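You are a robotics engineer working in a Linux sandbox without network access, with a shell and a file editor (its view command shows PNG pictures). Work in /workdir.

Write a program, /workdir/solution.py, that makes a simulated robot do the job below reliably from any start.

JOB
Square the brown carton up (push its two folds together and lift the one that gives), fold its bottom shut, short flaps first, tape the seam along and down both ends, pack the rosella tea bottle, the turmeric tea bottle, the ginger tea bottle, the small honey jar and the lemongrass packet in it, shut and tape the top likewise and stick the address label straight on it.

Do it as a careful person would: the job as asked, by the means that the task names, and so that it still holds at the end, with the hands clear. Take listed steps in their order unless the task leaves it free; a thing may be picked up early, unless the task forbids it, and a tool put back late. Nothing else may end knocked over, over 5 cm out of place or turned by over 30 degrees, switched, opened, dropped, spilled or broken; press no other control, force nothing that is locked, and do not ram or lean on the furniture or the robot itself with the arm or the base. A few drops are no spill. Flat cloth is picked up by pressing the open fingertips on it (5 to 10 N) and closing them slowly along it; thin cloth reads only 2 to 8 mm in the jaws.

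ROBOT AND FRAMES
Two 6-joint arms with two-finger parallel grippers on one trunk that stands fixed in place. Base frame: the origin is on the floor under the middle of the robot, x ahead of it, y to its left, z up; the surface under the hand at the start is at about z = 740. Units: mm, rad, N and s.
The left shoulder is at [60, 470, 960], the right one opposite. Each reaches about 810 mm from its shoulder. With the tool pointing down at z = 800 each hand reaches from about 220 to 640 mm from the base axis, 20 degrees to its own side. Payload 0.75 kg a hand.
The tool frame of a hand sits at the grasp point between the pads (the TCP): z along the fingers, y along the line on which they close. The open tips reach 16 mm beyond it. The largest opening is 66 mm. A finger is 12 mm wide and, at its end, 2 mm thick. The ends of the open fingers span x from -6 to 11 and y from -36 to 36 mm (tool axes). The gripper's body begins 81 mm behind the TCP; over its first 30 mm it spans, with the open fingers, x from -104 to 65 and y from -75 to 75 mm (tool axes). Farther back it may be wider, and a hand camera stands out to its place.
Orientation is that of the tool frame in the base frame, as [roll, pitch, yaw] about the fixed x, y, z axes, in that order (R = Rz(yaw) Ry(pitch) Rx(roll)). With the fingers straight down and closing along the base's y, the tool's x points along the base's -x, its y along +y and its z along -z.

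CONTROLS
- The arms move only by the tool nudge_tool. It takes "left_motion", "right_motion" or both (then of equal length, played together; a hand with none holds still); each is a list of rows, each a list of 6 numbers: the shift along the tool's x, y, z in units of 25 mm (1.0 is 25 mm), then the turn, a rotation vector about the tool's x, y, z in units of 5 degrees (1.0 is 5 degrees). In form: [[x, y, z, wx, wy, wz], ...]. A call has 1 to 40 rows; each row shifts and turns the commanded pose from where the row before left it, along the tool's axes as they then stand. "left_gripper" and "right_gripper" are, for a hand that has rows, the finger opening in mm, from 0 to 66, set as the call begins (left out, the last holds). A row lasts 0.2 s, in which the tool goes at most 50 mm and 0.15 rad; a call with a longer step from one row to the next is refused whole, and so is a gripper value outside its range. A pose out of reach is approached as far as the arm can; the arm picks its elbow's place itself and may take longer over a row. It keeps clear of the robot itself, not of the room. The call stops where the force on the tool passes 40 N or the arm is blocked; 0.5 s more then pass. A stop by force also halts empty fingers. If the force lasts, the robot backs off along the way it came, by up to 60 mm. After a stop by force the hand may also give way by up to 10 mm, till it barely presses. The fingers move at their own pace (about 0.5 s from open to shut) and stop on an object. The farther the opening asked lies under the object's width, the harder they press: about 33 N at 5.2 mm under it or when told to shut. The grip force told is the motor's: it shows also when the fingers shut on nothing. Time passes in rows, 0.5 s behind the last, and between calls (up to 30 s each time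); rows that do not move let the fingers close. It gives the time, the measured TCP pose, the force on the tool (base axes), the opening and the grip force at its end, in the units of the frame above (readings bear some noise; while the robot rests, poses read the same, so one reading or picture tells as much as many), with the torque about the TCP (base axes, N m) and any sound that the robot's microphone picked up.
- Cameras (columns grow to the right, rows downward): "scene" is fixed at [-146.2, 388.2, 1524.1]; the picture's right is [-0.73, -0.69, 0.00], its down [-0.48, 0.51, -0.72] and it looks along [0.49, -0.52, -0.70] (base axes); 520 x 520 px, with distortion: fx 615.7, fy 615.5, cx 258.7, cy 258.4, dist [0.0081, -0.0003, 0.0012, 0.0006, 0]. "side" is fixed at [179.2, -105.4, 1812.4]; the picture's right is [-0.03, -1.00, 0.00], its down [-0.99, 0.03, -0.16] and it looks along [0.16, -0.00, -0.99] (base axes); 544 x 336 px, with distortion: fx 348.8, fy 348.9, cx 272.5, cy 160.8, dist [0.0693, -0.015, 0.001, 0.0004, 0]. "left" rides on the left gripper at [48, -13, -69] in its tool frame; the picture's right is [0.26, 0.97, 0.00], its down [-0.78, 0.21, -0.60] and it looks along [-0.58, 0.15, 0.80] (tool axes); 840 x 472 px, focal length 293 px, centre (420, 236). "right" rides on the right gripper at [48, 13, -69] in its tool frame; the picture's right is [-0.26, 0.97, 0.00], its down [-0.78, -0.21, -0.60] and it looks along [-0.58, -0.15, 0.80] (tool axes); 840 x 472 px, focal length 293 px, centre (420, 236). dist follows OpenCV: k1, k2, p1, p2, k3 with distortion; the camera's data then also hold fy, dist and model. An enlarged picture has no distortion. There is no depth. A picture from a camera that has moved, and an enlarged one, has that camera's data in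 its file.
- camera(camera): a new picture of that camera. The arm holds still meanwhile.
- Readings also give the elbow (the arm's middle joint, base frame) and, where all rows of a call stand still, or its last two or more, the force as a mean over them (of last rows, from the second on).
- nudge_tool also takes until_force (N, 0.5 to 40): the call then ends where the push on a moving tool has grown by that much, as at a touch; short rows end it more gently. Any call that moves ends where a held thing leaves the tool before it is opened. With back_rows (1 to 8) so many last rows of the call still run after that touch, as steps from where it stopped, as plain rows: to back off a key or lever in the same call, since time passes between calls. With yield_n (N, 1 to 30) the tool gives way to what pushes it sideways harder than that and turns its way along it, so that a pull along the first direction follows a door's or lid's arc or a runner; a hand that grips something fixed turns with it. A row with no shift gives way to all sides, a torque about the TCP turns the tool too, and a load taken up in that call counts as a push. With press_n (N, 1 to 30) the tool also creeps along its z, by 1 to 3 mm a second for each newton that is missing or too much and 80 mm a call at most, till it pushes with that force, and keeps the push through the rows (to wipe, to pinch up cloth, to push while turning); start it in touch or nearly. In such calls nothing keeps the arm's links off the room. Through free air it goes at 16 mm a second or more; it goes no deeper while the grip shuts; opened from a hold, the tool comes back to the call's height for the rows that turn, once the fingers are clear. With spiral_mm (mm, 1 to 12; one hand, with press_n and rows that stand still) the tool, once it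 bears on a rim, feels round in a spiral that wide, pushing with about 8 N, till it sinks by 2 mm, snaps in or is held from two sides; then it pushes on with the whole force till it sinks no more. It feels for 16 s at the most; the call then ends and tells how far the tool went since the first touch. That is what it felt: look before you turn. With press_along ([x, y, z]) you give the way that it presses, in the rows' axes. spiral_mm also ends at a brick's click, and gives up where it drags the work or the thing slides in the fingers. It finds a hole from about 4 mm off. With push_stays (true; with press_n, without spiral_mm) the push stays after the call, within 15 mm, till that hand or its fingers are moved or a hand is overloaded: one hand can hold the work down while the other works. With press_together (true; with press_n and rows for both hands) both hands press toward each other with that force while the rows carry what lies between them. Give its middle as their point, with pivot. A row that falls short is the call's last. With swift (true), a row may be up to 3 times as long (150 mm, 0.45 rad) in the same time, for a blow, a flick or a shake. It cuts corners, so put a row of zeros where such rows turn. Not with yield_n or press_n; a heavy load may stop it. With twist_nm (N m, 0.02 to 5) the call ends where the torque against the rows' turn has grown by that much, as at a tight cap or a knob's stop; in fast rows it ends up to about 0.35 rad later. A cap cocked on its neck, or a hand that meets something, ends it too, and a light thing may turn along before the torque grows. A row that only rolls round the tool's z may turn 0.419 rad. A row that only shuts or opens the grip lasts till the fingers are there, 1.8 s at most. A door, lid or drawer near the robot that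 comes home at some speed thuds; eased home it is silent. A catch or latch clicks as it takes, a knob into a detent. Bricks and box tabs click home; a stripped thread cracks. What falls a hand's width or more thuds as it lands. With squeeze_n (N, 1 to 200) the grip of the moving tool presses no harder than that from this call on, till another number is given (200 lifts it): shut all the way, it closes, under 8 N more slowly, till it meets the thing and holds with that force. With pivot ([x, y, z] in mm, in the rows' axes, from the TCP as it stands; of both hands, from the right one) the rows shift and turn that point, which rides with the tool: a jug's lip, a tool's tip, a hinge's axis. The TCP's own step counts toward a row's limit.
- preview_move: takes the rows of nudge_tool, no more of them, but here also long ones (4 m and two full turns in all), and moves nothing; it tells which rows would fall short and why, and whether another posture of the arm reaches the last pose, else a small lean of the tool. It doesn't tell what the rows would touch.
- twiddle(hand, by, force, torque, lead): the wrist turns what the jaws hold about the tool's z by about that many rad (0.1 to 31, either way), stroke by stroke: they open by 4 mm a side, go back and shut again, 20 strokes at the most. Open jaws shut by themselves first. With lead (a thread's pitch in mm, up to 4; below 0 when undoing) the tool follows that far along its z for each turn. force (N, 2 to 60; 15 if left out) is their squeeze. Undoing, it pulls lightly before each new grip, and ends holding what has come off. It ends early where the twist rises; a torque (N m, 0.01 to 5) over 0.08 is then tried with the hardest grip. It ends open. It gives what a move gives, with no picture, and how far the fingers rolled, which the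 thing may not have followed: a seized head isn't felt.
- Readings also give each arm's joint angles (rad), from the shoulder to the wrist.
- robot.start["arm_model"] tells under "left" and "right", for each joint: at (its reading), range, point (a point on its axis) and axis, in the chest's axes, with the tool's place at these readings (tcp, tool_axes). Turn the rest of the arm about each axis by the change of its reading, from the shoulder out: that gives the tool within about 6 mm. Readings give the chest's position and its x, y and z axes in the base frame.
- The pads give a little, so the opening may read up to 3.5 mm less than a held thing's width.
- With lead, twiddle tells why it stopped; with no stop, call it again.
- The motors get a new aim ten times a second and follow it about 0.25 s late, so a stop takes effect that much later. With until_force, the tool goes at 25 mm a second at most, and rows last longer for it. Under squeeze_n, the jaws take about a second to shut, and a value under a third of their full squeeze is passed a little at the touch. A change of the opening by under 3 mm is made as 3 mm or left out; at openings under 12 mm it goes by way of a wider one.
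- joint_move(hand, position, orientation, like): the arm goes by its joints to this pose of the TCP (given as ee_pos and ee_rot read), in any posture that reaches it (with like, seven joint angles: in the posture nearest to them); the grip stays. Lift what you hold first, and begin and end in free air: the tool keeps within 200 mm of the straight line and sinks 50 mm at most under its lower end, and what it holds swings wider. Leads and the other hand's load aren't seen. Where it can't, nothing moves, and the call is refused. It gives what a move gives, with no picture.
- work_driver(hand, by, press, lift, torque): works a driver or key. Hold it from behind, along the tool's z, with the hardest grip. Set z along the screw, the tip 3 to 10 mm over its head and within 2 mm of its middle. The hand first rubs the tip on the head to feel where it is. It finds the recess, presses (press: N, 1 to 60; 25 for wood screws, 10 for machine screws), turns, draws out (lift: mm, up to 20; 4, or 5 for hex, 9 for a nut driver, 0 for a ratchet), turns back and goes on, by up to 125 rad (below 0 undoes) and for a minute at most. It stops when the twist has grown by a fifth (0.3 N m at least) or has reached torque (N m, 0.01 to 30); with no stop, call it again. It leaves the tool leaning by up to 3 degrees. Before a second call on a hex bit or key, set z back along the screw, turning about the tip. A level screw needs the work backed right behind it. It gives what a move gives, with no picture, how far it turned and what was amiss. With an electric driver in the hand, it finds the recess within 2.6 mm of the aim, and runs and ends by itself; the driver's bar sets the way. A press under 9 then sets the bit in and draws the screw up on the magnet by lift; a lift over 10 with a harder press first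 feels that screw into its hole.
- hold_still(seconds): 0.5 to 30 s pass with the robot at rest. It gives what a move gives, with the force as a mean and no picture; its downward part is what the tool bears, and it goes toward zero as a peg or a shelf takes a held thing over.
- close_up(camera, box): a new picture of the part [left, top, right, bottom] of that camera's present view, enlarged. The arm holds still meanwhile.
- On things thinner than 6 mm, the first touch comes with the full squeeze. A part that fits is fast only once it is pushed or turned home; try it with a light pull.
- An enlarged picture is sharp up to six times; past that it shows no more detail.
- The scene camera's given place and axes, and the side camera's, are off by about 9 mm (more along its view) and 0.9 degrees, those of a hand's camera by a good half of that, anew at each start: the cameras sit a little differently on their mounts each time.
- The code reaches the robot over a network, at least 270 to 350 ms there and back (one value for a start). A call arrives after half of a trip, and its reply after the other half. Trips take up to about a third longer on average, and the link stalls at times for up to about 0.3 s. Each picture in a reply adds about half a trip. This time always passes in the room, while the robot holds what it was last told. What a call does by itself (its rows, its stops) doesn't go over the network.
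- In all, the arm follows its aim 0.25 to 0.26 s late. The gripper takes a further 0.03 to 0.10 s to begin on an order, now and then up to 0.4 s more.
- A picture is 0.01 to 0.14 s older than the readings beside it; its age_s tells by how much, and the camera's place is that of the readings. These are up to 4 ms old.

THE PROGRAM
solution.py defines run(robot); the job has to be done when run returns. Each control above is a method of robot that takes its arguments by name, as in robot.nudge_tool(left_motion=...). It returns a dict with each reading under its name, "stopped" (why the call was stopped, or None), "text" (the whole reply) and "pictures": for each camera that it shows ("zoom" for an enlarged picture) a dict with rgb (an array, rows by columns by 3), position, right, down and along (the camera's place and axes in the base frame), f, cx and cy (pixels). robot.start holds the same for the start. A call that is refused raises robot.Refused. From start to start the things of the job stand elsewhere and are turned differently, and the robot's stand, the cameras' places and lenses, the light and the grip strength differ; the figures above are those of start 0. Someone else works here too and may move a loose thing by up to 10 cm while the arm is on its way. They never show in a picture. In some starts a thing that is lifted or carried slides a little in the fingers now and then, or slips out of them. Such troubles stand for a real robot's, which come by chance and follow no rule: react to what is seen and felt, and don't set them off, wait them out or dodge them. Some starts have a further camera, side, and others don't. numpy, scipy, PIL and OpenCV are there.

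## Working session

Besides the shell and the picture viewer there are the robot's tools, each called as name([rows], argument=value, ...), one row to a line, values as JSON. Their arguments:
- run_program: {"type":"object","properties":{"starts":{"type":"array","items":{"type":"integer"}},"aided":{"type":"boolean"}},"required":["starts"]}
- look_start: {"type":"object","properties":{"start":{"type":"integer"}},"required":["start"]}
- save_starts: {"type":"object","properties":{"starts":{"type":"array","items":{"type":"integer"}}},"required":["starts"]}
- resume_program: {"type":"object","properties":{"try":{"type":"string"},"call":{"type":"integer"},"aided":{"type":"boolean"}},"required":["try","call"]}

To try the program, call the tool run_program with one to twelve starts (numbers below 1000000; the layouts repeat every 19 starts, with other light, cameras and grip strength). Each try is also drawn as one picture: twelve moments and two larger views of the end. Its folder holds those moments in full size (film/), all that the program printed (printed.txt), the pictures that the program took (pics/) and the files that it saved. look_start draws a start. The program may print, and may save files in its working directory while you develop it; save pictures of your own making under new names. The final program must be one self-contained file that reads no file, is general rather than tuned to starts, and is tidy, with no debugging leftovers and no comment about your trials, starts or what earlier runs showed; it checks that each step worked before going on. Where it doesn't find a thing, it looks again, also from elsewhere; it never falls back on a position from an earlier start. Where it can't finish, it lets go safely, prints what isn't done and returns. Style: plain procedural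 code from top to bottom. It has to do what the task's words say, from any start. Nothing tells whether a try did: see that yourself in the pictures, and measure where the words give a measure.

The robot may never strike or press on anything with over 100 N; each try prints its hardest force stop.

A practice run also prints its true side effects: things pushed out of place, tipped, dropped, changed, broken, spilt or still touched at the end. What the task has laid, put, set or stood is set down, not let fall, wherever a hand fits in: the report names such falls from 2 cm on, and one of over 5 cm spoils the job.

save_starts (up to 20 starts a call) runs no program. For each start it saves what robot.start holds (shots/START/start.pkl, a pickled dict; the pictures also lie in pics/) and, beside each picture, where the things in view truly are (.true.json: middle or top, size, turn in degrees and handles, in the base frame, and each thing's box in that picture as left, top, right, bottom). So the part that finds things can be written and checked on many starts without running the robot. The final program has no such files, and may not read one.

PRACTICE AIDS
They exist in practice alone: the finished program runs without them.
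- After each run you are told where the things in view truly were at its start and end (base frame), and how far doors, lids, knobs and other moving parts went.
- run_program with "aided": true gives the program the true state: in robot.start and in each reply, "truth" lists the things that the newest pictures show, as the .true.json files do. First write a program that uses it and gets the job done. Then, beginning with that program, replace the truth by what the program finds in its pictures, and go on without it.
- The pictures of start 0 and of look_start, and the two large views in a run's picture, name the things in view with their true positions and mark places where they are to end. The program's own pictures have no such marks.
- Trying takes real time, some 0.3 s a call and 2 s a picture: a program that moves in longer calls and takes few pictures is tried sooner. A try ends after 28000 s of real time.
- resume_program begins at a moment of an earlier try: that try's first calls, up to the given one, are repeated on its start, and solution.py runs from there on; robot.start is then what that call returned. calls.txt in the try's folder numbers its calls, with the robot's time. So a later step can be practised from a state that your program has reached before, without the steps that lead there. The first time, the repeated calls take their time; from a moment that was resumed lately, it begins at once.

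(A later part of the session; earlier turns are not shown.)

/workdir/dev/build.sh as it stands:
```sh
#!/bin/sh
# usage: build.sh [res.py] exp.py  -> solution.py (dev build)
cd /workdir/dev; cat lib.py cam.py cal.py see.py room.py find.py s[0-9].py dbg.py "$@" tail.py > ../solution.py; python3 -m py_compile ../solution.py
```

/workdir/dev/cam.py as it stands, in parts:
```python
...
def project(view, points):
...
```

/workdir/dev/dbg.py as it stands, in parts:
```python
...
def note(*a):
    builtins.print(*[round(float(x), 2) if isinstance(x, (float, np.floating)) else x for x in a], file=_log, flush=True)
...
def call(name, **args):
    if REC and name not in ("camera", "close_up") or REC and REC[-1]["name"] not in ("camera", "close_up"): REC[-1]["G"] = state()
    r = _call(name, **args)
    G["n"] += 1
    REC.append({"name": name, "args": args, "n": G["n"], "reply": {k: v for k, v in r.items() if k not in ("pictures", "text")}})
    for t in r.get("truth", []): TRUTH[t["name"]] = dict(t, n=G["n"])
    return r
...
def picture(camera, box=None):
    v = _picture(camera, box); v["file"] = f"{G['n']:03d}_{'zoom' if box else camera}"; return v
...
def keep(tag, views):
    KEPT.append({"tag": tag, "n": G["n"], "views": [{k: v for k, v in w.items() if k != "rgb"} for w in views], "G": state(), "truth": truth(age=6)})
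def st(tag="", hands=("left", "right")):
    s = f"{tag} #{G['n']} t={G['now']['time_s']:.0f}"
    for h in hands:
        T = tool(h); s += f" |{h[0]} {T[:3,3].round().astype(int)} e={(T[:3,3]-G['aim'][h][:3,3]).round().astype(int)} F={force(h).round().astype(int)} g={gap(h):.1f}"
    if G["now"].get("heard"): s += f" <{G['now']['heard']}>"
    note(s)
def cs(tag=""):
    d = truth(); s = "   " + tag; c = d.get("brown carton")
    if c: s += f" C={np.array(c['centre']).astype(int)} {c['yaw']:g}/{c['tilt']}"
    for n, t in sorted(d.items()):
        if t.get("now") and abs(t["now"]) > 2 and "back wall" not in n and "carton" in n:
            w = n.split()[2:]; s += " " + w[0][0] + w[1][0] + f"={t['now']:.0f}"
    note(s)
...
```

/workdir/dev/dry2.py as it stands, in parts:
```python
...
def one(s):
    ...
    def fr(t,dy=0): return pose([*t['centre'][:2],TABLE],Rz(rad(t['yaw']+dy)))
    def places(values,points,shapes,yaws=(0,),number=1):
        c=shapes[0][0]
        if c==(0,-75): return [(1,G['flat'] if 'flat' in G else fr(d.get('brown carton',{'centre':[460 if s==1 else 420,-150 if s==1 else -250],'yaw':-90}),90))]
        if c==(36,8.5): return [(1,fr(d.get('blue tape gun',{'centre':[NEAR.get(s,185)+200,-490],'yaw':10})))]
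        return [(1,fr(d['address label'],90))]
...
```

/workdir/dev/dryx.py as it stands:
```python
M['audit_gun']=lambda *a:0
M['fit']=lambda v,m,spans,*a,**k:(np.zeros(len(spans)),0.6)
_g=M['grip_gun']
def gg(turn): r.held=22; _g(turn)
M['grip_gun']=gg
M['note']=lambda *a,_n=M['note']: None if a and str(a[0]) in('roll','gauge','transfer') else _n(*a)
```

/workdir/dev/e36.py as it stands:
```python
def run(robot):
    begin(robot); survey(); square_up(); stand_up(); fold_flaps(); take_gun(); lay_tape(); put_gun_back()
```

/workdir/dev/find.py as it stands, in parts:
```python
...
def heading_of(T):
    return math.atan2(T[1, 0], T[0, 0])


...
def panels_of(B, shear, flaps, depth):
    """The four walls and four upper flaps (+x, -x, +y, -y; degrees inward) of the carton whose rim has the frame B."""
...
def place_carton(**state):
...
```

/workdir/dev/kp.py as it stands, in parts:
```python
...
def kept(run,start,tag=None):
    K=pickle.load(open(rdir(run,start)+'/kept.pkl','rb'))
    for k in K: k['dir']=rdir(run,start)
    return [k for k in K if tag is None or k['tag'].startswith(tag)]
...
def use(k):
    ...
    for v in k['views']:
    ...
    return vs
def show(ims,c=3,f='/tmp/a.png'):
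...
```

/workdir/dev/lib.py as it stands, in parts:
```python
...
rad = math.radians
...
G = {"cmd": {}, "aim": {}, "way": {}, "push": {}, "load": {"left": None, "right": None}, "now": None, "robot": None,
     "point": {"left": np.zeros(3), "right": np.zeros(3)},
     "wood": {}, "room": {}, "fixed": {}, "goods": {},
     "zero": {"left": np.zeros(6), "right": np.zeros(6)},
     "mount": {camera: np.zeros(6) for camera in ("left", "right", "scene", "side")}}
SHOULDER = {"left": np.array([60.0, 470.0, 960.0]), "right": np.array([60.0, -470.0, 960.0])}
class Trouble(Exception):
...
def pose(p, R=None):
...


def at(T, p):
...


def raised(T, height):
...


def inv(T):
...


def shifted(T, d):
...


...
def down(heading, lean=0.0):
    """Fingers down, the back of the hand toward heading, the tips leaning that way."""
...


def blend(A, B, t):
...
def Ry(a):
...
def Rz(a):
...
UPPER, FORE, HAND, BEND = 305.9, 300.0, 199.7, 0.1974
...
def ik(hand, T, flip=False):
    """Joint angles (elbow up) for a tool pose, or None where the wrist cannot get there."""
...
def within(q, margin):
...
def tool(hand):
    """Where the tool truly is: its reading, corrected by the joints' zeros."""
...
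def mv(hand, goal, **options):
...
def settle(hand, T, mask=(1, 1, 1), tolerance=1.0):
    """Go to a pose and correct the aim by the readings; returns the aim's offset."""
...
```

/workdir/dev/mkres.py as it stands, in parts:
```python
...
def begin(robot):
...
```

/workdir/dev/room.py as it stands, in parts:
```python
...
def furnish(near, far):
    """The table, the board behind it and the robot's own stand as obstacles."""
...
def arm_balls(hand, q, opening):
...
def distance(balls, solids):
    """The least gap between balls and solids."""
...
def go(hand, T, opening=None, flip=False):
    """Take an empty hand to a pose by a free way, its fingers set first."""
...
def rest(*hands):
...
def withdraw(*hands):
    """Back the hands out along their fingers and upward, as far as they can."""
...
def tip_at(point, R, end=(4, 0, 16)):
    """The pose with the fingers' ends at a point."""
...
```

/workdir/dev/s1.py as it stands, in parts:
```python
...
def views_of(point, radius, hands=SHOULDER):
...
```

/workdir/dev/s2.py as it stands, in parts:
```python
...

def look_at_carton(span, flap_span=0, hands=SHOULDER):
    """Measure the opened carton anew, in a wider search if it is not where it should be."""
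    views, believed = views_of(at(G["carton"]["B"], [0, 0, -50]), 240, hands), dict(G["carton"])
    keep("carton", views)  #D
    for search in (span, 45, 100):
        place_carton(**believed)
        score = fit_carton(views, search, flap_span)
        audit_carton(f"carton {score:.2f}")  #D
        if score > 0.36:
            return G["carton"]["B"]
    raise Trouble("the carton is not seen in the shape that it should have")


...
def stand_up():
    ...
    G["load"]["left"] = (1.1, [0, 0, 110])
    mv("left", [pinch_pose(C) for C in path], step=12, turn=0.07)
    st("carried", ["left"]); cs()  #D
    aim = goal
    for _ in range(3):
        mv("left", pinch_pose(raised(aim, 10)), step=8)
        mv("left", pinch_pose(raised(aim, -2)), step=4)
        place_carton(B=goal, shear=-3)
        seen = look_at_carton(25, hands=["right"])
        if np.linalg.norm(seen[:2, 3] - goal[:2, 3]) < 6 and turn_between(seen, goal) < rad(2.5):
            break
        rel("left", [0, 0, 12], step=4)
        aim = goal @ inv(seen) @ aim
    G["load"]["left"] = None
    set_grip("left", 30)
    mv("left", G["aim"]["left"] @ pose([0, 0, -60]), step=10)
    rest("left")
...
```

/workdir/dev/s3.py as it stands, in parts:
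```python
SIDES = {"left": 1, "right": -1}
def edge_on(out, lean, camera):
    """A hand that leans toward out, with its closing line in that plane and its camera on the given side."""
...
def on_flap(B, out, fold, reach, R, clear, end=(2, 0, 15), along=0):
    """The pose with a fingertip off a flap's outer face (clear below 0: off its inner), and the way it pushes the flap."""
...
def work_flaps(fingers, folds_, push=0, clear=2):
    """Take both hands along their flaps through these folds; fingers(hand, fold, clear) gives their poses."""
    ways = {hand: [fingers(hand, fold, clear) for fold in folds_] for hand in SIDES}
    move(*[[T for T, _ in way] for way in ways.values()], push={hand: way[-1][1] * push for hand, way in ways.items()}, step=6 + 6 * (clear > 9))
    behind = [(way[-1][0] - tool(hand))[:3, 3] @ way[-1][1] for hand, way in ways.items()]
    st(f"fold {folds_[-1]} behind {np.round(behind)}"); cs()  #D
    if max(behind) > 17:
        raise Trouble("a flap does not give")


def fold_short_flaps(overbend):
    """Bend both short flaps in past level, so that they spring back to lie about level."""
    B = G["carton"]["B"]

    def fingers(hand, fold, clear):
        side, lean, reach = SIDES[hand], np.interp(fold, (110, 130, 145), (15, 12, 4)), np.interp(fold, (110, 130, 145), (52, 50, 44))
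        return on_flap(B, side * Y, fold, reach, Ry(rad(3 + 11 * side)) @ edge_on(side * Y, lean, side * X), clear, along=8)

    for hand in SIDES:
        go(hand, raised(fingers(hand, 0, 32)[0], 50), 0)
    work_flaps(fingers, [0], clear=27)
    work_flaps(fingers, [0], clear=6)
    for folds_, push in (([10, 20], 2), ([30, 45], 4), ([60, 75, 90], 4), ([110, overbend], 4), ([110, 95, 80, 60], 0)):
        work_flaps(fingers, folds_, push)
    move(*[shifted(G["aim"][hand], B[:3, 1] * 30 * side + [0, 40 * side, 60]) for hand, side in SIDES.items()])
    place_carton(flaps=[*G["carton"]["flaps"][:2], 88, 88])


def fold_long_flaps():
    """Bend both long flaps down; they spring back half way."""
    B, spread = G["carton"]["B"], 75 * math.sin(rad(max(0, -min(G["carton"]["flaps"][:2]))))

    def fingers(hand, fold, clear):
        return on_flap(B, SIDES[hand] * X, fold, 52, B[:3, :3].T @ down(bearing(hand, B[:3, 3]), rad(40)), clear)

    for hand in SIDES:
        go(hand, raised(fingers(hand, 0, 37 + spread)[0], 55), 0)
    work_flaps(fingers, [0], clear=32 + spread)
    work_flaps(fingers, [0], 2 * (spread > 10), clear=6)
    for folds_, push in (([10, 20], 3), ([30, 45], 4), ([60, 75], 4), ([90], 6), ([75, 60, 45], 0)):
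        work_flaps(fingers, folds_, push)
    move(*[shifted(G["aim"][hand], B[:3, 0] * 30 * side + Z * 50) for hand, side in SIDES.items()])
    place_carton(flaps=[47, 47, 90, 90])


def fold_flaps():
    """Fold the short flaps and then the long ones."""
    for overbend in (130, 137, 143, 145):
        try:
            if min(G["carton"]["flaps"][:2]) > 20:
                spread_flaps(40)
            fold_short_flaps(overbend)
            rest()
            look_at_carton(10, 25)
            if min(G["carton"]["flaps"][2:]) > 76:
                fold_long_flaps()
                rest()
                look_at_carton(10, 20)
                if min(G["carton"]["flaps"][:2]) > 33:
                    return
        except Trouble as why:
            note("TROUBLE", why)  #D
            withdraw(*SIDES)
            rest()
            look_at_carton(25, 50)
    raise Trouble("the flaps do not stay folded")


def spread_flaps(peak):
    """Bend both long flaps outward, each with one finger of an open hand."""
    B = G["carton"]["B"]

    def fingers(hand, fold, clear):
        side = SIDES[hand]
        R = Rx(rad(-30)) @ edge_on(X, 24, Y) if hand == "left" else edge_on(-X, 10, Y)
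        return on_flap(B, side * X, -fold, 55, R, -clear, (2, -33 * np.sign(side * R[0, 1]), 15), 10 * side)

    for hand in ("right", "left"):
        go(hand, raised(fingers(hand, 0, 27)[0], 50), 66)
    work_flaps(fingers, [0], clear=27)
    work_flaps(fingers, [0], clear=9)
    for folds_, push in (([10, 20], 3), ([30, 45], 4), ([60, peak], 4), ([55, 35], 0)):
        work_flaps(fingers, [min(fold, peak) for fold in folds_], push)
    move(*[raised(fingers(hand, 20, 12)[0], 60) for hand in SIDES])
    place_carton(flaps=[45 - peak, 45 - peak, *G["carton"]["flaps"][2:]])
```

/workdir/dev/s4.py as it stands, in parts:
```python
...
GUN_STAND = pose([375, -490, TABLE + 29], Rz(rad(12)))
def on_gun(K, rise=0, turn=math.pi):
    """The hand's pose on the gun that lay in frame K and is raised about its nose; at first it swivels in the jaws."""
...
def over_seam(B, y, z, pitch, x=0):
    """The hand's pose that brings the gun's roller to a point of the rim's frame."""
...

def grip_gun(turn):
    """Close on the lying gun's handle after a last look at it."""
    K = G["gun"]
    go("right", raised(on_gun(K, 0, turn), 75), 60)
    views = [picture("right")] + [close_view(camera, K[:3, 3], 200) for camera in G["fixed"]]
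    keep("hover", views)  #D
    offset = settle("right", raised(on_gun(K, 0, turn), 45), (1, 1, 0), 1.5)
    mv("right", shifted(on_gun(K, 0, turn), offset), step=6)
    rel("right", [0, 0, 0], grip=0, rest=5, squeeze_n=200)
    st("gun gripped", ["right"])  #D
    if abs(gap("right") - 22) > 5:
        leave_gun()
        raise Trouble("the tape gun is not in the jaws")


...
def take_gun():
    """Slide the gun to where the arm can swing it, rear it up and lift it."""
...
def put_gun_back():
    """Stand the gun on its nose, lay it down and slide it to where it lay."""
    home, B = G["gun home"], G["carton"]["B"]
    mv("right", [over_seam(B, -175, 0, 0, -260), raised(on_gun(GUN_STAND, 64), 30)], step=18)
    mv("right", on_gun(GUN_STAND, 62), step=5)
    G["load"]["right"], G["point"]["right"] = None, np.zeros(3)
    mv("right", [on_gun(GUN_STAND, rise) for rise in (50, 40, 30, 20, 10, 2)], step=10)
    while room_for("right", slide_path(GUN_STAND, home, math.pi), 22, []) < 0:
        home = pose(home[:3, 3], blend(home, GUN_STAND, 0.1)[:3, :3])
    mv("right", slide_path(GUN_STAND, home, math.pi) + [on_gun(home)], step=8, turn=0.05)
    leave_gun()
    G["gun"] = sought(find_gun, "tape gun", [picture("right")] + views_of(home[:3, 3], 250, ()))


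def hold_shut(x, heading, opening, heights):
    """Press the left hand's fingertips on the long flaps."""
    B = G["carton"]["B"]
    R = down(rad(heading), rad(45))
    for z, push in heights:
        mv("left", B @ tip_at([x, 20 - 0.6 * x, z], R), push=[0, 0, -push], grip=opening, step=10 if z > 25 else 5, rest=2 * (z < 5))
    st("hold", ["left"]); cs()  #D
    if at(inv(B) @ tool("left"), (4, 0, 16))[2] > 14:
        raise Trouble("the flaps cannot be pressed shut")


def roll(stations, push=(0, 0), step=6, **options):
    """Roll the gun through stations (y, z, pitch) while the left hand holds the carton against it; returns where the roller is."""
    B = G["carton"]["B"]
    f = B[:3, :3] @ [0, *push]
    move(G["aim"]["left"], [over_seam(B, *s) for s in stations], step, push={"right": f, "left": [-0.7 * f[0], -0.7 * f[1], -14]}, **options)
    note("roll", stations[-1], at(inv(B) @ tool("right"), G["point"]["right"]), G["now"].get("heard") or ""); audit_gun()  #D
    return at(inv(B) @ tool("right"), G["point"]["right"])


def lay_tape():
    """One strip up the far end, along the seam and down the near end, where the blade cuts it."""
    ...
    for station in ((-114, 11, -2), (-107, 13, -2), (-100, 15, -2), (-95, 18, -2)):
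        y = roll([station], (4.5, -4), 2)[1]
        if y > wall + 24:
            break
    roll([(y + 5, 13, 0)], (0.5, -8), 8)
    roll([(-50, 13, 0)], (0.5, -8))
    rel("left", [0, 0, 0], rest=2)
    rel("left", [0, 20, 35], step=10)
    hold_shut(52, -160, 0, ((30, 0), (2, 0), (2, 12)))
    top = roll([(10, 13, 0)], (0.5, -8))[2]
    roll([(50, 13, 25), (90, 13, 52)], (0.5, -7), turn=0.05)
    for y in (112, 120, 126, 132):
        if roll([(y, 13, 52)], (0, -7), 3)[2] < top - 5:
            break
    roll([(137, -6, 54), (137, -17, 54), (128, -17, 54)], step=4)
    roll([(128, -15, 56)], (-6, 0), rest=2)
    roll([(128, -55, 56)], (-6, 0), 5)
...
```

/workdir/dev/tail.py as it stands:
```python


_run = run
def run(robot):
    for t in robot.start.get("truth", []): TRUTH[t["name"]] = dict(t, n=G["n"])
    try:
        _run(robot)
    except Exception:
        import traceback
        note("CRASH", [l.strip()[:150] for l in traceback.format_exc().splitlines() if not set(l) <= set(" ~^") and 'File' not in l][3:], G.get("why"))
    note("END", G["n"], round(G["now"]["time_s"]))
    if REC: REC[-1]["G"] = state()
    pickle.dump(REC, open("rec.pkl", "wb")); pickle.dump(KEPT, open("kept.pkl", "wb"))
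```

```bash
cd /workdir/dev && sed -i 's/def places(values,points,shapes,yaws=(0,),number=1):/def places(values,points,shapes,yaws=(0,),number=1,allowed=1):/' dry2.py && ./dry2.py 3 1 17 | cut -c1-400
```

```text
## 3 cpu 13
plan 19.5 17.6 (337,-80,-0) (337,-240,-0) 0
standing room 25
TROUBLE the left hand cannot reach [ 260. -129. 1008.]
TROUBLE the left hand cannot reach [ 260. -129. 1008.]
TROUBLE the left hand cannot reach [ 260. -129. 1008.]
TROUBLE the left hand cannot reach [ 260. -129. 1008.]
CRASH ['raise Trouble("the flaps do not stay folded")', 'Trouble: the flaps do not stay folded'] None
END 164 402
## 1 cpu 13
plan 20.0 17.6 (380,-120,-0) (375,-240,-0) 0
standing room 25
TROUBLE the left hand cannot reach [ 246. -111. 1060.]
TROUBLE the left hand cannot reach [ 246. -111. 1060.]
TROUBLE the left hand cannot reach [ 246. -111. 1060.]
TROUBLE the left hand cannot reach [ 246. -111. 1060.]
CRASH ['raise Trouble("the flaps do not stay folded")', 'Trouble: the flaps do not stay folded'] None
END 117 289
## 17 cpu 13
plan 11.6 18.4 (337,-200,-0) (337,-270,-0) 0
standing room 25
TROUBLE the left hand cannot reach [ 260. -129. 1008.]
TROUBLE the left hand cannot reach [ 260. -129. 1008.]
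TROUBLE the left hand cannot reach [ 260. -129. 1008.]
TROUBLE the left hand cannot reach [ 260. -129. 1008.]
CRASH ['raise Trouble("the flaps do not stay folded")', 'Trouble: the flaps do not stay folded'] None
END 177 443
```

```bash
cd /workdir/dev && cat > /tmp/t.py <<'E'
exec(open('/workdir/dev/kp.py').read())
furnish(185,650)
def fingers(B,hand,fold,clear,ry,lean,x,cam):
    side=SIDES[hand]
    return on_flap(B,side*Y,fold,np.interp(fold,(110,130,145),(52,50,44)),Ry(rad(ry))@edge_on(side*Y,lean,cam*X),clear,along=-x*side)[0]
for wx in (355,385):
  B=pose([wx,-160,947],Rz(rad(68))); place_carton(B=B,shear=0,flaps=(0,0,0,0),depth=207); longs=G['room']['carton'][4:6]
  for hand,cam in(('left',1),('left',-1),('right',-1),('right',1)):
   for x in (0,-15,-30):
    out=[]
    for fold,clear,lean in ((0,27,30),(20,2,30),(60,2,25),(90,2,20),(110,2,15),(130,2,12),(145,2,4)):
      ok=[]
      for ry in range(-20,45,2):
        T=fingers(B,hand,fold,clear,ry,lean if hand=='left' else min(lean,15),x,cam); q=ik(hand,T)
        if q is None or not within(q,0.06) or np.linalg.norm(at(T,[0,0,-HAND])-SHOULDER[hand])>601: continue
        if distance(arm_balls(hand,q,0),longs)>0: ok.append(ry)
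      out.append(f'{fold}:{ok[0]}..{ok[-1]}' if ok else f'{fold}:-')
    print(wx,hand,cam,x,*out)
E
python3 /tmp/t.py
```

```text
355 left 1 0 0:-4..44 20:4..44 60:10..16 90:- 110:- 130:- 145:-
355 left 1 -15 0:0..44 20:8..44 60:14..22 90:18..18 110:- 130:- 145:-
355 left 1 -30 0:4..44 20:12..44 60:18..42 90:22..32 110:24..30 130:22..28 145:26..28
355 left -1 0 0:-6..44 20:2..44 60:10..38 90:12..28 110:- 130:- 145:-
355 left -1 -15 0:0..44 20:6..44 60:14..44 90:- 110:- 130:- 145:-
355 left -1 -30 0:4..44 20:10..44 60:18..26 90:- 110:- 130:- 145:-
355 right -1 0 0:-20..6 20:-20..14 60:-20..20 90:-8..26 110:-4..4 130:- 145:-
355 right -1 -15 0:-20..10 20:-20..16 60:-20..24 90:-2..14 110:- 130:- 145:-
355 right -1 -30 0:-20..12 20:-20..20 60:-16..26 90:-12..12 110:- 130:- 145:-
355 right 1 0 0:-20..6 20:-20..14 60:-20..18 90:-20..6 110:-4..6 130:- 145:-
355 right 1 -15 0:-20..10 20:-20..18 60:-20..22 90:-20..16 110:-16..16 130:6..16 145:8..14
355 right 1 -30 0:-20..14 20:-20..20 60:-14..26 90:-8..30 110:-8..30 130:10..28 145:12..28
385 left 1 0 0:-2..44 20:6..44 60:14..16 90:- 110:- 130:- 145:-
385 left 1 -15 0:2..44 20:10..44 60:18..22 90:- 110:- 130:- 145:-
385 left 1 -30 0:6..44 20:14..44 60:22..42 90:26..32 110:28..30 130:26..28 145:-
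385 left -1 0 0:-4..44 20:4..44 60:12..38 90:26..28 110:- 130:- 145:-
385 left -1 -15 0:0..44 20:8..44 60:16..44 90:- 110:- 130:- 145:-
385 left -1 -30 0:6..44 20:14..44 60:20..26 90:- 110:- 130:- 145:-
385 right -1 0 0:-20..-4 20:-20..6 60:-20..14 90:-8..20 110:-4..4 130:- 145:-
385 right -1 -15 0:-20..0 20:-20..10 60:-20..18 90:-2..14 110:- 130:- 145:-
385 right -1 -30 0:-20..4 20:-20..14 60:-16..20 90:-12..12 110:- 130:- 145:-
385 right 1 0 0:-20..-4 20:-20..8 60:-20..16 90:-20..6 110:-4..6 130:- 145:-
385 right 1 -15 0:-20..0 20:-20..10 60:-20..18 90:-20..16 110:-16..16 130:6..16 145:8..14
385 right 1 -30 0:-20..4 20:-20..14 60:-14..22 90:-8..26 110:-8..28 130:10..28 145:12..28
```

```bash
cd /workdir/dev && python3 - <<'E'
s=open('s3.py').read()
a=s.index('        side, lean, reach = SIDES[hand], np.interp'); b=s.index('    for hand in SIDES:\n        go(hand, raised(fingers(hand, 0, 32)')
s=s[:a]+'''        side, stages = SIDES[hand], (20, 90, 130, 145)
        lean = np.interp(fold, stages, (23 + 8 * side, 20, 12, 4))
        tilt = 27 if hand == "left" else np.interp(fold, stages, (-3, 5, 12, 13))
        R = Ry(rad(tilt)) @ edge_on(side * Y, lean, X)
        return on_flap(B, side * Y, fold, np.interp(fold, stages, (52, 52, 50, 44)), R, clear, along=32 * side)

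'''+s[b:]
open('s3.py','w').write(s)
E
./build.sh e36.py && ./dry2.py 3 1 17 | cut -c1-400
```

```text
## 3 cpu 14
plan 19.5 17.6 (337,-80,-0) (337,-240,-0) 0
standing room 25
CRASH ['mv("right", [raised(on_gun(GUN_STAND, 64), 30), over_seam(G["carton"]["B"], -175, 0, 0, -260)], step=18)', 'move(**{hand: goal}, **options)', 'raise Trouble(f"the {h} hand cannot reach {np.round(poses[h][-1][:3, 3])}")', 'Trouble: the right hand cannot reach [ 452. -475. 1152.]'] (4, [-0.03, 0.45, 1.25, -0.04, 1.88, 3.0], [-0.06, 0.46, 1.21, 0.02, 1.92, 3.08])
END 144 352
## 1 cpu 13
plan 20.0 17.6 (380,-120,-0) (375,-240,-0) 0
standing room 25
CRASH ['mv("right", [raised(on_gun(GUN_STAND, 64), 30), over_seam(G["carton"]["B"], -175, 0, 0, -260)], step=18)', 'move(**{hand: goal}, **options)', 'raise Trouble(f"the {h} hand cannot reach {np.round(poses[h][-1][:3, 3])}")', 'Trouble: the right hand cannot reach [ 482. -475. 1152.]'] (4, [-0.03, 0.45, 1.24, -0.04, 1.88, 3.0], [-0.06, 0.47, 1.19, 0.02, 1.93, 3.08])
END 141 353
## 17 cpu 13
plan 11.6 18.4 (337,-200,-0) (337,-270,-0) 0
standing room 25
CRASH ['mv("right", [raised(on_gun(GUN_STAND, 64), 30), over_seam(G["carton"]["B"], -175, 0, 0, -260)], step=18)', 'move(**{hand: goal}, **options)', 'raise Trouble(f"the {h} hand cannot reach {np.round(poses[h][-1][:3, 3])}")', 'Trouble: the right hand cannot reach [ 452. -475. 1152.]'] (4, [-0.03, 0.45, 1.25, -0.04, 1.88, 3.0], [-0.06, 0.46, 1.21, 0.02, 1.92, 3.08])
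END 157 396
```

```bash
cd /workdir/dev && python3 - <<'E'
s=open('s4.py').read()
s=s.replace('''def grip_gun(turn):''','''def hoist_path():
    """From the reared gun to the gun that hangs beside the carton, the long way round, which unwinds the wrist."""
    B = G["carton"]["B"]
    first, last = raised(on_gun(GUN_STAND, 64), 30), over_seam(B, -175, 0, 0, -260)
    turn = math.pi + heading_of(B) - heading_of(GUN_STAND)
    return [pose(blend(first, last, t)[:3, 3], Rz(turn * t) @ on_gun(GUN_STAND, 64 + 26 * t)[:3, :3]) for t in np.linspace(0, 1, 9)]


def grip_gun(turn):''')
s=s.replace('''[raised(on_gun(GUN_STAND, 64), 30), over_seam(G["carton"]["B"], -175, 0, 0, -260)]''','hoist_path()')
s=s.replace('''    home, B = G["gun home"], G["carton"]["B"]
    mv("right", [over_seam(B, -175, 0, 0, -260), raised(on_gun(GUN_STAND, 64), 30)], step=18)''','''    home = G["gun home"]
    mv("right", hoist_path()[::-1], step=18)''')
open('s4.py','w').write(s)
E
./build.sh e36.py && ./dry2.py 3 1 17 | cut -c1-400
```

```text
## 3 cpu 12
plan 19.5 17.6 (337,-80,-0) (337,-240,-0) 0
standing room 25
CRASH ['go("left", B @ tip_at([0, 20, 85], down(rad(-98), rad(45))), 66)', 'raise Trouble(f"the {hand} hand cannot reach {np.round(T[:3, 3])}")', 'Trouble: the left hand cannot reach [ 329. -148. 1046.]'] None
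END 146 363
## 1 cpu 12
plan 20.0 17.6 (380,-120,-0) (375,-240,-0) 0
standing room 25
CRASH ['go("left", B @ tip_at([0, 20, 85], down(rad(-98), rad(45))), 66)', 'raise Trouble(f"the {hand} hand cannot reach {np.round(T[:3, 3])}")', 'Trouble: the left hand cannot reach [ 359. -148. 1046.]'] None
END 143 363
## 17 cpu 12
plan 11.6 18.4 (337,-200,-0) (337,-270,-0) 0
standing room 25
CRASH ['go("left", B @ tip_at([0, 20, 85], down(rad(-98), rad(45))), 66)', 'raise Trouble(f"the {hand} hand cannot reach {np.round(T[:3, 3])}")', 'Trouble: the left hand cannot reach [ 329. -148. 1046.]'] None
END 159 407
```

```bash
cd /workdir/dev && python3 - <<'E'
s=open('s4.py').read()
a=s.index('def hold_shut'); b=s.index('def roll(')
s=s[:a]+'''def astride(z):
    """The left hand, open, with a fingertip on each long flap."""
    return G["carton"]["B"] @ tip_at([0, 30, z], down(rad(-102), rad(50)))


def beside_seam(z):
    return G["carton"]["B"] @ tip_at([52, -10, z], down(rad(-160), rad(42)))


def hold_shut(hand_at, opening, heights):
    """Press the left hand's fingertips down on the long flaps."""
    for z, push in heights:
        mv("left", hand_at(z), push=[0, 0, -push], grip=opening, step=10 if z > 25 else 5, rest=2 * (z < 5))
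    st("hold", ["left"]); cs()  #D
    if (tool("left") - hand_at(0))[2, 3] > 14:
        raise Trouble("the flaps cannot be pressed shut")


'''+s[b:]
s=s.replace('''go("left", B @ tip_at([0, 20, 85], down(rad(-98), rad(45))), 66)
    hold_shut(0, -98, 66,''','''go("left", astride(80), 66)
    hold_shut(astride, 66,''')
s=s.replace('hold_shut(52, -160, 0,','hold_shut(beside_seam, 0,')
open('s4.py','w').write(s)
E
./build.sh e36.py && ./dry2.py 3 1 17 | cut -c1-400
```

```text
## 3 cpu 12
plan 19.5 17.6 (337,-80,-0) (337,-240,-0) 0
standing room 25
END 198 503
## 1 cpu 12
plan 20.0 17.6 (380,-120,-0) (375,-240,-0) 0
standing room 25
END 195 505
## 17 cpu 13
plan 11.6 18.4 (337,-200,-0) (337,-270,-0) 0
standing room 25
END 211 550
```

```bash
cd /workdir/dev && ./mkres.py 65 3 190 && cat > e37.py <<'E'
def run(robot):
    begin(robot); G["spy"]=1; fold_flaps(); take_gun(); lay_tape(); put_gun_back(); rest(); look_at_carton(15); keep("taped", views_of(G["carton"]["B"][:3,3],200))
E
./build.sh res.py e37.py && echo built
```

```text
/workdir/runs/065_start3 calls 190 last n 190 camera -> resume at call 190
built
```

resume_program(try="065_start3", call=190, aided=true)

```text
start 3: the program ran to its end; ended at 616 s after 115 calls; force stops 0; side effects: none; picture: runs/066_start3/film.png
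truly, at the start (base frame, mm): brown carton middle [349.0, -175.0, 742.0], turned -75.0 degrees; rosella tea bottle middle [310.0, 1.0, 795.0], turned 140.0 degrees; brown carton inside top [291.0, -190.0, 818.0], turned -75.0 degrees; turmeric tea bottle middle [402.0, 162.0, 795.0], turned 49.0 degrees; ginger tea bottle middle [344.0, 283.0, 795.0], turned -18.0 degrees; small honey jar middle [407.0, 50.0, 772.0], turned -82.0 degrees; lemongrass packet middle [466.0, 251.0, 770.0], turned 174.0 degrees; address label middle [572.0, 131.0, 815.0], turned -82.0 degrees; brown carton left wall middle [340.0, -141.0, 748.0], turned to 2.0 degrees (shut 90.0, open 0.0); brown carton left top flap middle [436.0, -114.0, 748.0], turned to 0.0 degrees (shut 90.0, open 0.0); brown carton front top flap middle [449.0, -147.0, 742.0], turned to 0.0 degrees (shut 90.0, open 0.0); brown carton back wall middle [389.0, -319.0, 751.0], turned to 178.0 degrees (shut 90.0, open 0.0); brown carton left bottom flap middle [243.0, -167.0, 748.0], turned to 0.0 degrees (shut 90.0, open 0.0); brown carton front bottom flap middle [249.0, -202.0, 742.0], turned to 0.0 degrees (shut 90.0, open 0.0); brown carton back top flap middle [489.0, -292.0, 751.0], turned to 0.0 degrees (shut 90.0, open 0.0); brown carton back bottom flap middle [288.0, -347.0, 751.0], turned to 0.0 degrees (shut 90.0, open 0.0)
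truly, at the end (base frame, mm): brown carton middle [363.0, -132.0, 881.0], turned -19.0 degrees; rosella tea bottle middle [276.0, 89.0, 795.0], turned 140.0 degrees; brown carton inside top [388.0, -59.0, 941.0], turned -19.0 degrees; turmeric tea bottle middle [402.0, 162.0, 795.0], turned 49.0 degrees; ginger tea bottle middle [344.0, 283.0, 795.0], turned -18.0 degrees; small honey jar middle [407.0, 51.0, 772.0], turned -82.0 degrees; lemongrass packet middle [466.0, 251.0, 770.0], turned 174.0 degrees; address label middle [572.0, 131.0, 815.0], turned -82.0 degrees; brown carton front bottom flap middle [363.0, -132.0, 985.0], turned to -0.5 degrees (shut 90.0, open 0.0); blue tape gun middle [468.0, -560.0, 769.0], turned 26.0 degrees; brown carton right bottom flap middle [462.0, -83.0, 952.0], turned to 77.2 degrees (shut 90.0, open 0.0); brown carton right wall middle [496.0, -96.0, 881.0], turned to 87.9 degrees (shut 90.0, open 0.0); brown carton back bottom flap middle [417.0, 10.0, 985.0], turned to 2.6 degrees (shut 90.0, open 0.0); brown carton left bottom flap middle [320.0, -37.0, 950.0], turned to 79.1 degrees (shut 90.0, open 0.0); brown carton front top flap middle [364.0, -131.0, 778.0], turned to 1.6 degrees (shut 90.0, open 0.0); brown carton back wall middle [418.0, 12.0, 881.0], turned to 92.1 degrees (shut 90.0, open 0.0)
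truly, parts that move: brown carton left wall turns from 90 (shut) to 0 (open) degrees: 2 at the start, 2 to 135 on the way, 87.9 at the end; brown carton left top flap turns from 90 (shut) to 0 (open) degrees: 0 at the start, 0 to 0 on the way, 0 at the end; brown carton front top flap turns from 90 (shut) to 0 (open) degrees: 0 at the start, -1.2 to 1.6 on the way, 1.6 at the end; brown carton back wall turns from 90 (shut) to 0 (open) degrees: 178 at the start, 45 to 178 on the way, 92.1 at the end; brown carton left bottom flap turns from 90 (shut) to 0 (open) degrees: 0 at the start, 0 to 143.9 on the way, 79.1 at the end; brown carton front bottom flap turns from 90 (shut) to 0 (open) degrees: 0 at the start, -14.5 to 13.3 on the way, -0.5 at the end; brown carton back top flap turns from 90 (shut) to 0 (open) degrees: 0 at the start, 0 to 1.5 on the way, 1.1 at the end; brown carton back bottom flap turns from 90 (shut) to 0 (open) degrees: 0 at the start, -19.2 to 15.7 on the way, 2.6 at the end
```

```bash
cd /workdir/dev && ./log | cut -c1-260
```

```text
## /workdir/runs/066_start3
fold 0 behind [1. 0.] #198 t=420 |l [205 -125 1006] e=[-1 1 -2] F=[0 -1 3] g=0.0 |r [470 -244 1011] e=[0 0 1] F=[14 5 3] g=0.0
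 C=[310 -223 881] -21.7/90 lw=80 rw=80
fold 0 behind [2. 0.] #199 t=421 |l [224 -133 1007] e=[-2 0 -1] F=[-3 12 -2] g=0.0 |r [451 -235 1011] e=[0 0 1] F=[13 5 3] g=0.0
 C=[310 -223 881] -21.7/90 lw=80 rw=80
fold 20 behind [10. 6.] #200 t=423 |l [233 -145 1005] e=[-13 -3 -1] F=[-7 14 0] g=0.0 |r [434 -232 1010] e=[4 -5 2] F=[13 4 4] g=0.0
 C=[310 -227 881] -20.7/90 lb=13 lw=80 rb=13 rw=80
fold 45 behind [11. 7.] #201 t=425 |l [246 -155 995] e=[-19 -6 0] F=[-9 15 2] g=0.0 |r [419 -224 998] e=[6 -6 1] F=[5 -3 9] g=0.0
 C=[309 -230 881] -20.7/90 bb=-5 fb=-5 lb=36 lw=79 rb=36 rw=79
fold 90 behind [23. 18.] #202 t=428 |l [257 -166 982] e=[-24 -10 23] F=[-8 14 18] g=0.0 |r [405 -220 978] e=[7 -8 18] F=[-9 -10 24] g=0.0
 C=[308 -234 881] -20.7/90 bb=-19 fb=-14 lb=60 lw=80 rb=66 rw=80
TROUBLE a flap does not give
carton 0.52 #215 (351,-156,67) shear -3 flaps [-4 -1 32 20] | off [1.5 2.6 0.5] yaw -1.2 th 86 [-6.2, -1.3, 29.9, 48.1]
fold 0 behind [1. 0.] #223 t=466 |l [205 -123 1006] e=[-1 1 -2] F=[0 -2 3] g=0.0 |r [469 -244 1012] e=[0 -1 2] F=[14 5 2] g=0.0
 C=[316 -227 881] -21.7/90 bb=-6 lb=30 lw=86 rb=48 rw=86
fold 0 behind [1. 1.] #224 t=467 |l [224 -132 1007] e=[-1 0 -1] F=[-2 12 -3] g=0.0 |r [450 -236 1012] e=[1 -1 2] F=[13 5 3] g=0.0
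 C=[316 -227 881] -21.7/90 bb=-6 lb=30 lw=86 rb=48 rw=86
fold 20 behind [-6. -4.] #225 t=469 |l [253 -139 1003] e=[8 3 -3] F=[-4 12 -4] g=0.0 |r [427 -223 1007] e=[-3 3 0] F=[11 5 2] g=0.0
 C=[316 -227 881] -21.7/90 bb=-6 lb=30 lw=86 rb=48 rw=86
fold 45 behind [-5. -6.] #226 t=471 |l [269 -146 991] e=[5 3 -3] F=[-6 14 1] g=0.0 |r [408 -215 993] e=[-4 4 -3] F=[1 0 3] g=0.0
 C=[319 -228 881] -21.7/90 bb=-6 lb=50 lw=85 rb=54 rw=85
fold 90 behind [-5. -3.] #227 t=474 |l [282 -155 954] e=[0 0 -5] F=[-2 6 3] g=0.0 |r [400 -214 957] e=[2 -3 -3] F=[3 1 6] g=0.0
 C=[321 -233 881] -21.7/90 bb=-6 lb=100 lw=88 rb=93 rw=88
fold 137 behind [3. -2.] #228 t=476 |l [269 -151 927] e=[2 -1 3] F=[-1 10 3] g=0.0 |r [414 -216 924] e=[1 -1 -1] F=[-6 -2 3] g=0.0
 C=[322 -232 881] -21.7/90 bb=-6 lb=141 lw=87 rb=136 rw=87
fold 60 behind [0. 0.] #229 t=480 |l [273 -153 985] e=[0 -1 1] F=[6 -16 0] g=0.0 |r [404 -215 986] e=[-1 0 1] F=[1 1 -3] g=0.0
 C=[320 -231 881] -22.7/90 bb=-6 lb=74 lw=87 rb=70 rw=87
carton 0.52 #241 (354,-161,67) shear -1 flaps [-5 0 90 74] | off [1.1 1.2 0.5] yaw -0.3 th 87 [-6.2, -1.5, 74.4, 70.5]
fold 0 behind [2. 0.] #249 t=515 |l [207 -128 1007] e=[-1 1 -1] F=[0 -2 3] g=0.0 |r [471 -249 1011] e=[0 -1 1] F=[14 5 3] g=0.0
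 C=[320 -231 881] -22.7/90 bb=-6 lb=74 lw=87 rb=70 rw=87
fold 0 behind [1. 1.] #250 t=517 |l [227 -137 1006] e=[0 1 -2] F=[-2 11 -4] g=0.0 |r [453 -240 1011] e=[1 0 1] F=[12 5 3] g=0.0
 C=[320 -231 881] -22.7/90 bb=-6 lb=74 lw=87 rb=70 rw=87
fold 20 behind [-7. -4.] #251 t=519 |l [256 -142 1002] e=[8 4 -4] F=[-4 12 -2] g=0.0 |r [429 -228 1008] e=[-3 4 0] F=[11 5 2] g=0.0
 C=[320 -231 881] -22.7/90 bb=-6 lb=74 lw=87 rb=70 rw=87
fold 45 behind [-13. -8.] #252 t=521 |l [279 -149 985] e=[13 5 -9] F=[-5 14 -4] g=0.0 |r [409 -219 991] e=[-5 4 -5] F=[1 0 2] g=0.0
 C=[320 -231 881] -22.7/90 bb=-6 lb=74 lw=87 rb=70 rw=87
fold 90 behind [-10. -5.] #253 t=524 |l [280 -160 949] e=[-4 0 -10] F=[-6 15 -1] g=0.0 |r [402 -219 954] e=[1 -3 -5] F=[-2 -2 1] g=0.0
 C=[321 -234 881] -21.7/90 bb=-6 lb=106 lw=87 rb=96 rw=87
fold 143 behind [1. -2.] #254 t=526 |l [266 -154 924] e=[0 -1 1] F=[0 5 3] g=0.0 |r [420 -223 922] e=[0 -1 -2] F=[-1 2 5] g=0.0
 C=[320 -231 881] -22.7/90 lb=144 lw=87 rb=147 rw=87
fold 60 behind [0. 0.] #255 t=530 |l [275 -157 985] e=[0 1 0] F=[7 -19 2] g=0.0 |r [407 -219 986] e=[0 0 1] F=[2 2 -5] g=0.0
 C=[319 -231 881] -22.7/90 bb=-6 lb=80 lw=87 rb=78 rw=87
carton 0.52 #267 (354,-160,66) shear -1 flaps [-5 -1 89 78] | off [1.6 2.3 0.5] yaw -0.9 th 87 [-6.2, -1.5, 79.8, 77.7]
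fold 0 behind [1. 1.] #273 t=561 |l [398 -46 1010] e=[1 1 -2] F=[2 -1 4] g=0.0 |r [302 -272 1012] e=[0 -1 0] F=[1 1 4] g=0.0
 C=[319 -231 881] -22.7/90 bb=-6 lb=80 lw=87 rb=78 rw=87
fold 0 behind [3. 2.] #274 t=563 |l [386 -74 1010] e=[3 2 -1] F=[-6 12 -3] g=0.0 |r [313 -243 1011] e=[-2 -1 -1] F=[-3 -4 -2] g=0.0
 C=[320 -230 881] -22.7/90 bb=-3 lb=80 lw=87 rb=78 rw=87
fold 20 behind [14. 2.] #275 t=565 |l [390 -87 1009] e=[15 10 0] F=[-4 18 0] g=0.0 |r [323 -225 1006] e=[-1 -3 -3] F=[-8 -11 0] g=0.0
 C=[325 -223 881] -27.7/90 bb=14 fb=13 lb=80 lw=90 rb=78 rw=90
fold 45 behind [39. 0.] #276 t=566 |l [417 -87 1008] e=[50 27 10] F=[5 16 9] g=0.0 |r [329 -212 990] e=[-3 -8 -8] F=[-13 -17 2] g=0.0
 C=[336 -209 882] -36.7/90 bb=16 fb=13 lb=80 lw=90 rb=78 rw=90
TROUBLE a flap does not give
carton 0.20 #289 (352,-154,68) shear -1 flaps [-5 -1 89 78] | off [-41.6 -92.6 0.5] yaw -3.1 th 88 [2.6, -0.5, 79.1, 77.2]
carton 0.30 #289 (400,-84,60) shear -4 flaps [-5 -1 89 78] | off [-5.5 -16.2 0.5] yaw -11.3 th 88 [2.6, -0.5, 79.1, 77.2]
carton 0.48 #289 (392,-58,71) shear -3 flaps [5 0 81 80] | off [1.1 1.6 0.5] yaw 0.2 th 88 [2.6, -0.5, 79.1, 77.2]
TROUBLE the right hand cannot reach [521. -138. 1060.]
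carton 0.49 #305 (392,-59,71) shear -3 flaps [4 1 84 80] | off [1. 1.2 0.5] yaw 0.2 th 88 [2.6, -0.5, 79.1, 77.2]
CRASH ['raise Trouble("the flaps do not stay folded")', '<run_path>.Trouble: the flaps do not stay folded'] None
END 305 614
```

```bash
cd /workdir/dev && cat > /tmp/t.py <<'E'
exec(open('/workdir/dev/kp.py').read())
K=kept(66,3,'carton'); ims=[]
for k in (K[1],):
    vs=use(k); c=k['truth']
    for v in vs:
        B=G['carton']['B']; uv=project(v,B[:3,3]); r=int(v['K'][0,0]*190/at(inv(v['T']),B[:3,3])[2]); im=np.pad(v['rgb'],((400,400),(400,400),(0,0)))
        ims.append(cv2.resize(im[int(uv[1])+400-r:int(uv[1])+400+r,int(uv[0])+400-r:int(uv[0])+400+r],(480,480),interpolation=cv2.INTER_CUBIC))
show(ims,4)
E
python3 /tmp/t.py && echo ok
```

```text
ok
```

View /tmp/a.png

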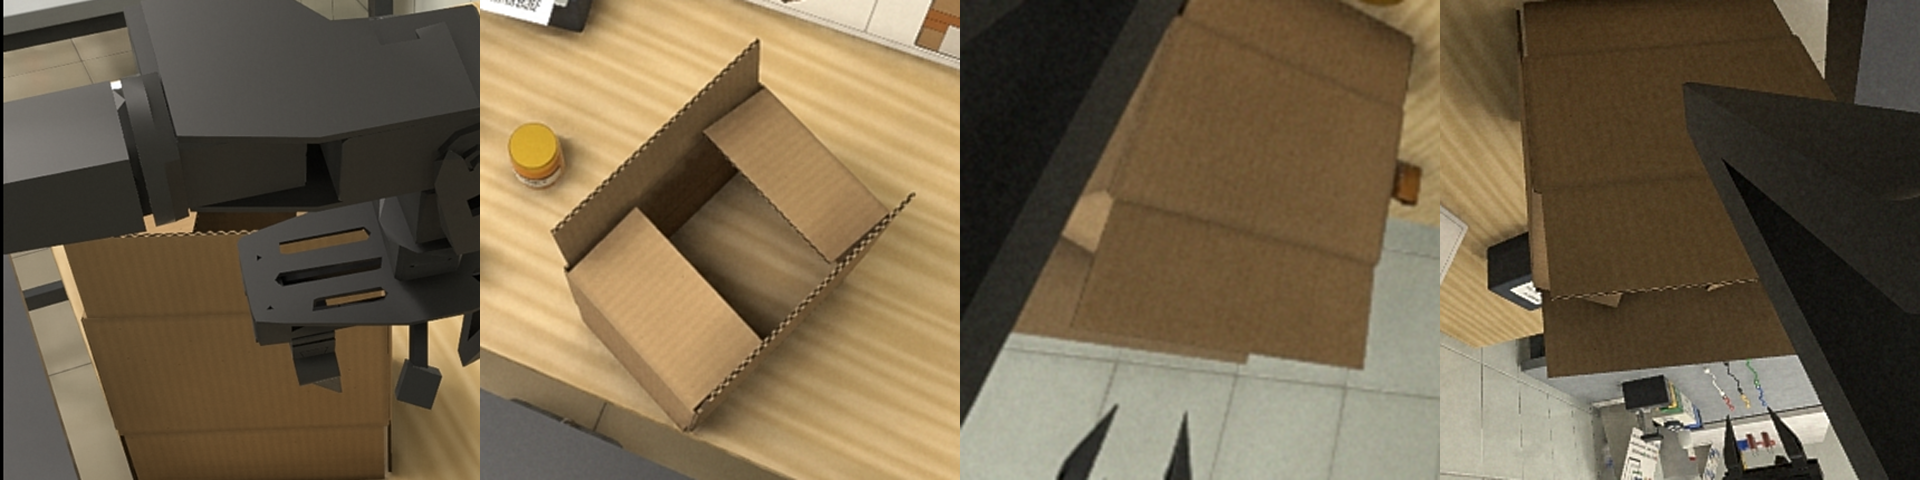

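```bash
cd /workdir/dev
python3 - <<'E'
s=open('s2.py').read()
s=s.replace('''def look_at_carton(span, flap_span=0, hands=SHOULDER):
    """Measure the opened carton anew, in a wider search if it is not where it should be."""
    views, believed = views_of(at(G["carton"]["B"], [0, 0, -50]), 240, hands), dict(G["carton"])
''','''def views_from_above(ends=(1, -1)):
    """Pictures of the carton that the right hand takes from over its ends, and those of the fixed cameras."""
    B, views = G["carton"]["B"], []
    top = max(np.vstack(panels_of(**G["carton"]))[:, 2].max() + 45, B[2, 3] + 110)
    for side in ends:
        spot = at(B, [0, 85 * side, -50])
        go("right", pose([*spot[:2], top], down(math.atan2(-side * B[1, 1], -side * B[0, 1]), rad(6))), 66)
        views.append(picture("right"))
    return views + views_of(at(B, [0, 0, -50]), 240, ())


def look_at_carton(span, flap_span=0, ends=(1, -1)):
    """Measure the opened carton anew, in a wider search if it is not where it should be."""
    views, believed = views_from_above(ends), dict(G["carton"])
''')
s=s.replace('''seen = look_at_carton(25, hands=["right"])''','''seen = look_at_carton(25, ends=[-1])''')
open('s2.py','w').write(s)
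s=open('s3.py').read()
s=s.replace('''    if max(behind) > 17:
        raise Trouble("a flap does not give")''','''    if push and max(behind) > 25:
        work_flaps(fingers, [folds_[-1] / 2, 0], clear=6)
        raise Trouble("a flap does not give")''')
s=s.replace('''def fold_short_flaps(overbend):
    """Bend both short flaps in past level, so that they spring back to lie about level."""''','''def fold_short_flaps():
    """Bend both short flaps in past level; they spring back part of the way."""''')
s=s.replace('''([110, overbend], 4), ([110, 95, 80, 60], 0)):''','''([110, 125], 4), ([110, 95, 80, 60], 0)):''')
s=s.replace('''*G["carton"]["flaps"][:2], 88, 88])''','''*G["carton"]["flaps"][:2], 72, 72])''')
s=s.replace('''def fold_long_flaps():''','''def crease(side, peak):
    """Pinch a folded short flap toward its wall, to the peak angle, and ease it off again."""
    B, slant = G["carton"]["B"], rad(180 - peak)
    least = max(12.5, 3 + (1.75 + 38 * math.sin(slant)) / math.cos(slant))
    openings = np.linspace(48, least, max(2, int((48 - least) / 7) + 1))

    def over_wall(opening, z):
        return B @ tip_at([30, side * (114.5 - opening / 2), z], down(0, rad(20)), (2, 0, 15))

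    go("right", over_wall(48, 100), 48)
    offset = settle("right", over_wall(48, 50), (1, 1, 0), 1.5)
    mv("right", shifted(over_wall(48, -41), offset), push=[0, 0, -3], step=5)
    for opening in [*openings[1:], *openings[-2::-1]]:
        mv("right", shifted(over_wall(opening, -41), offset), push=[0, 0, -3], grip=opening, rest=2)
        st(f"crease {opening:.0f}", ["right"]); spy()  #D
    mv("right", shifted(over_wall(48, 20), offset), step=3)
    mv("right", over_wall(48, 100))


def level_short_flaps():
    """Crease the short flaps ever more sharply till they stay level, for the long ones jam on them otherwise."""
    peaks = np.array([135.0, 135.0])
    for _ in range(5):
        look_at_carton(10, 30)
        folded = np.array(G["carton"]["flaps"][2:])
        slack = (folded < 87) & (peaks < 171)
        if not slack.any():
            return
        peaks[slack] = np.minimum(peaks + (92 - folded) / 0.75, 171)[slack]
        note("peaks", peaks)  #D
        for side, peak in zip(np.array([1, -1])[slack], peaks[slack]):
            crease(side, peak)
        place_carton(flaps=[*G["carton"]["flaps"][:2], *np.where(slack, 90, folded)])


def fold_long_flaps():''')
s=s.replace('''(([10, 20], 3), ([30, 45], 4), ([60, 75], 4), ([90], 6)''','''(([10, 20], 3), ([32], 4), ([45], 4), ([60, 75], 4), ([90], 6)''')
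a=s.index('def fold_flaps'); b=s.index('def spread_flaps')
s=s[:a]+'''def fold_flaps():
    """Fold the short flaps and then the long ones."""
    for _ in range(4):
        try:
            if min(G["carton"]["flaps"][2:]) < 55:
                fold_short_flaps()
                rest("left")
            if max(G["carton"]["flaps"][:2]) < 25:
                level_short_flaps()
            fold_long_flaps()
            rest("left")
            look_at_carton(15, 25)
            if min(G["carton"]["flaps"][:2]) > 33:
                return
        except Trouble as why:
            note("TROUBLE", why)  #D
            withdraw(*SIDES)
            rest()
            look_at_carton(25, 50)
    raise Trouble("the flaps do not stay folded")


'''+s[b:]
open('s3.py','w').write(s)
E
cat >> dbg.py <<'E'
def spy():
    if G.get("spy"): call("close_up", camera="side" if "side" in G["fixed"] else "scene", box=[0, 0, 40, 30]); call("camera", camera="side" if "side" in G["fixed"] else "scene")
    cs()
E
sed -i 's/if G.get("spy"): call("close_up".*30\]); call/if G.get("spy"): call/' dbg.py
echo "M['spy']=lambda:0" >> dryx.py
./build.sh e36.py && ./dry2.py 3 1 | cut -c1-400
```

```text
## 3 cpu 15
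plan 19.5 17.6 (337,-80,-0) (337,-240,-0) 0
standing room 25
peaks [161.7 161.7]
END 245 622
## 1 cpu 14
plan 20.0 17.6 (380,-120,-0) (375,-240,-0) 0
standing room 25
peaks [161.7 161.7]
END 244 631
```

```bash
cd /workdir/dev && ./build.sh res.py e37.py && echo built
```

```text
built
```

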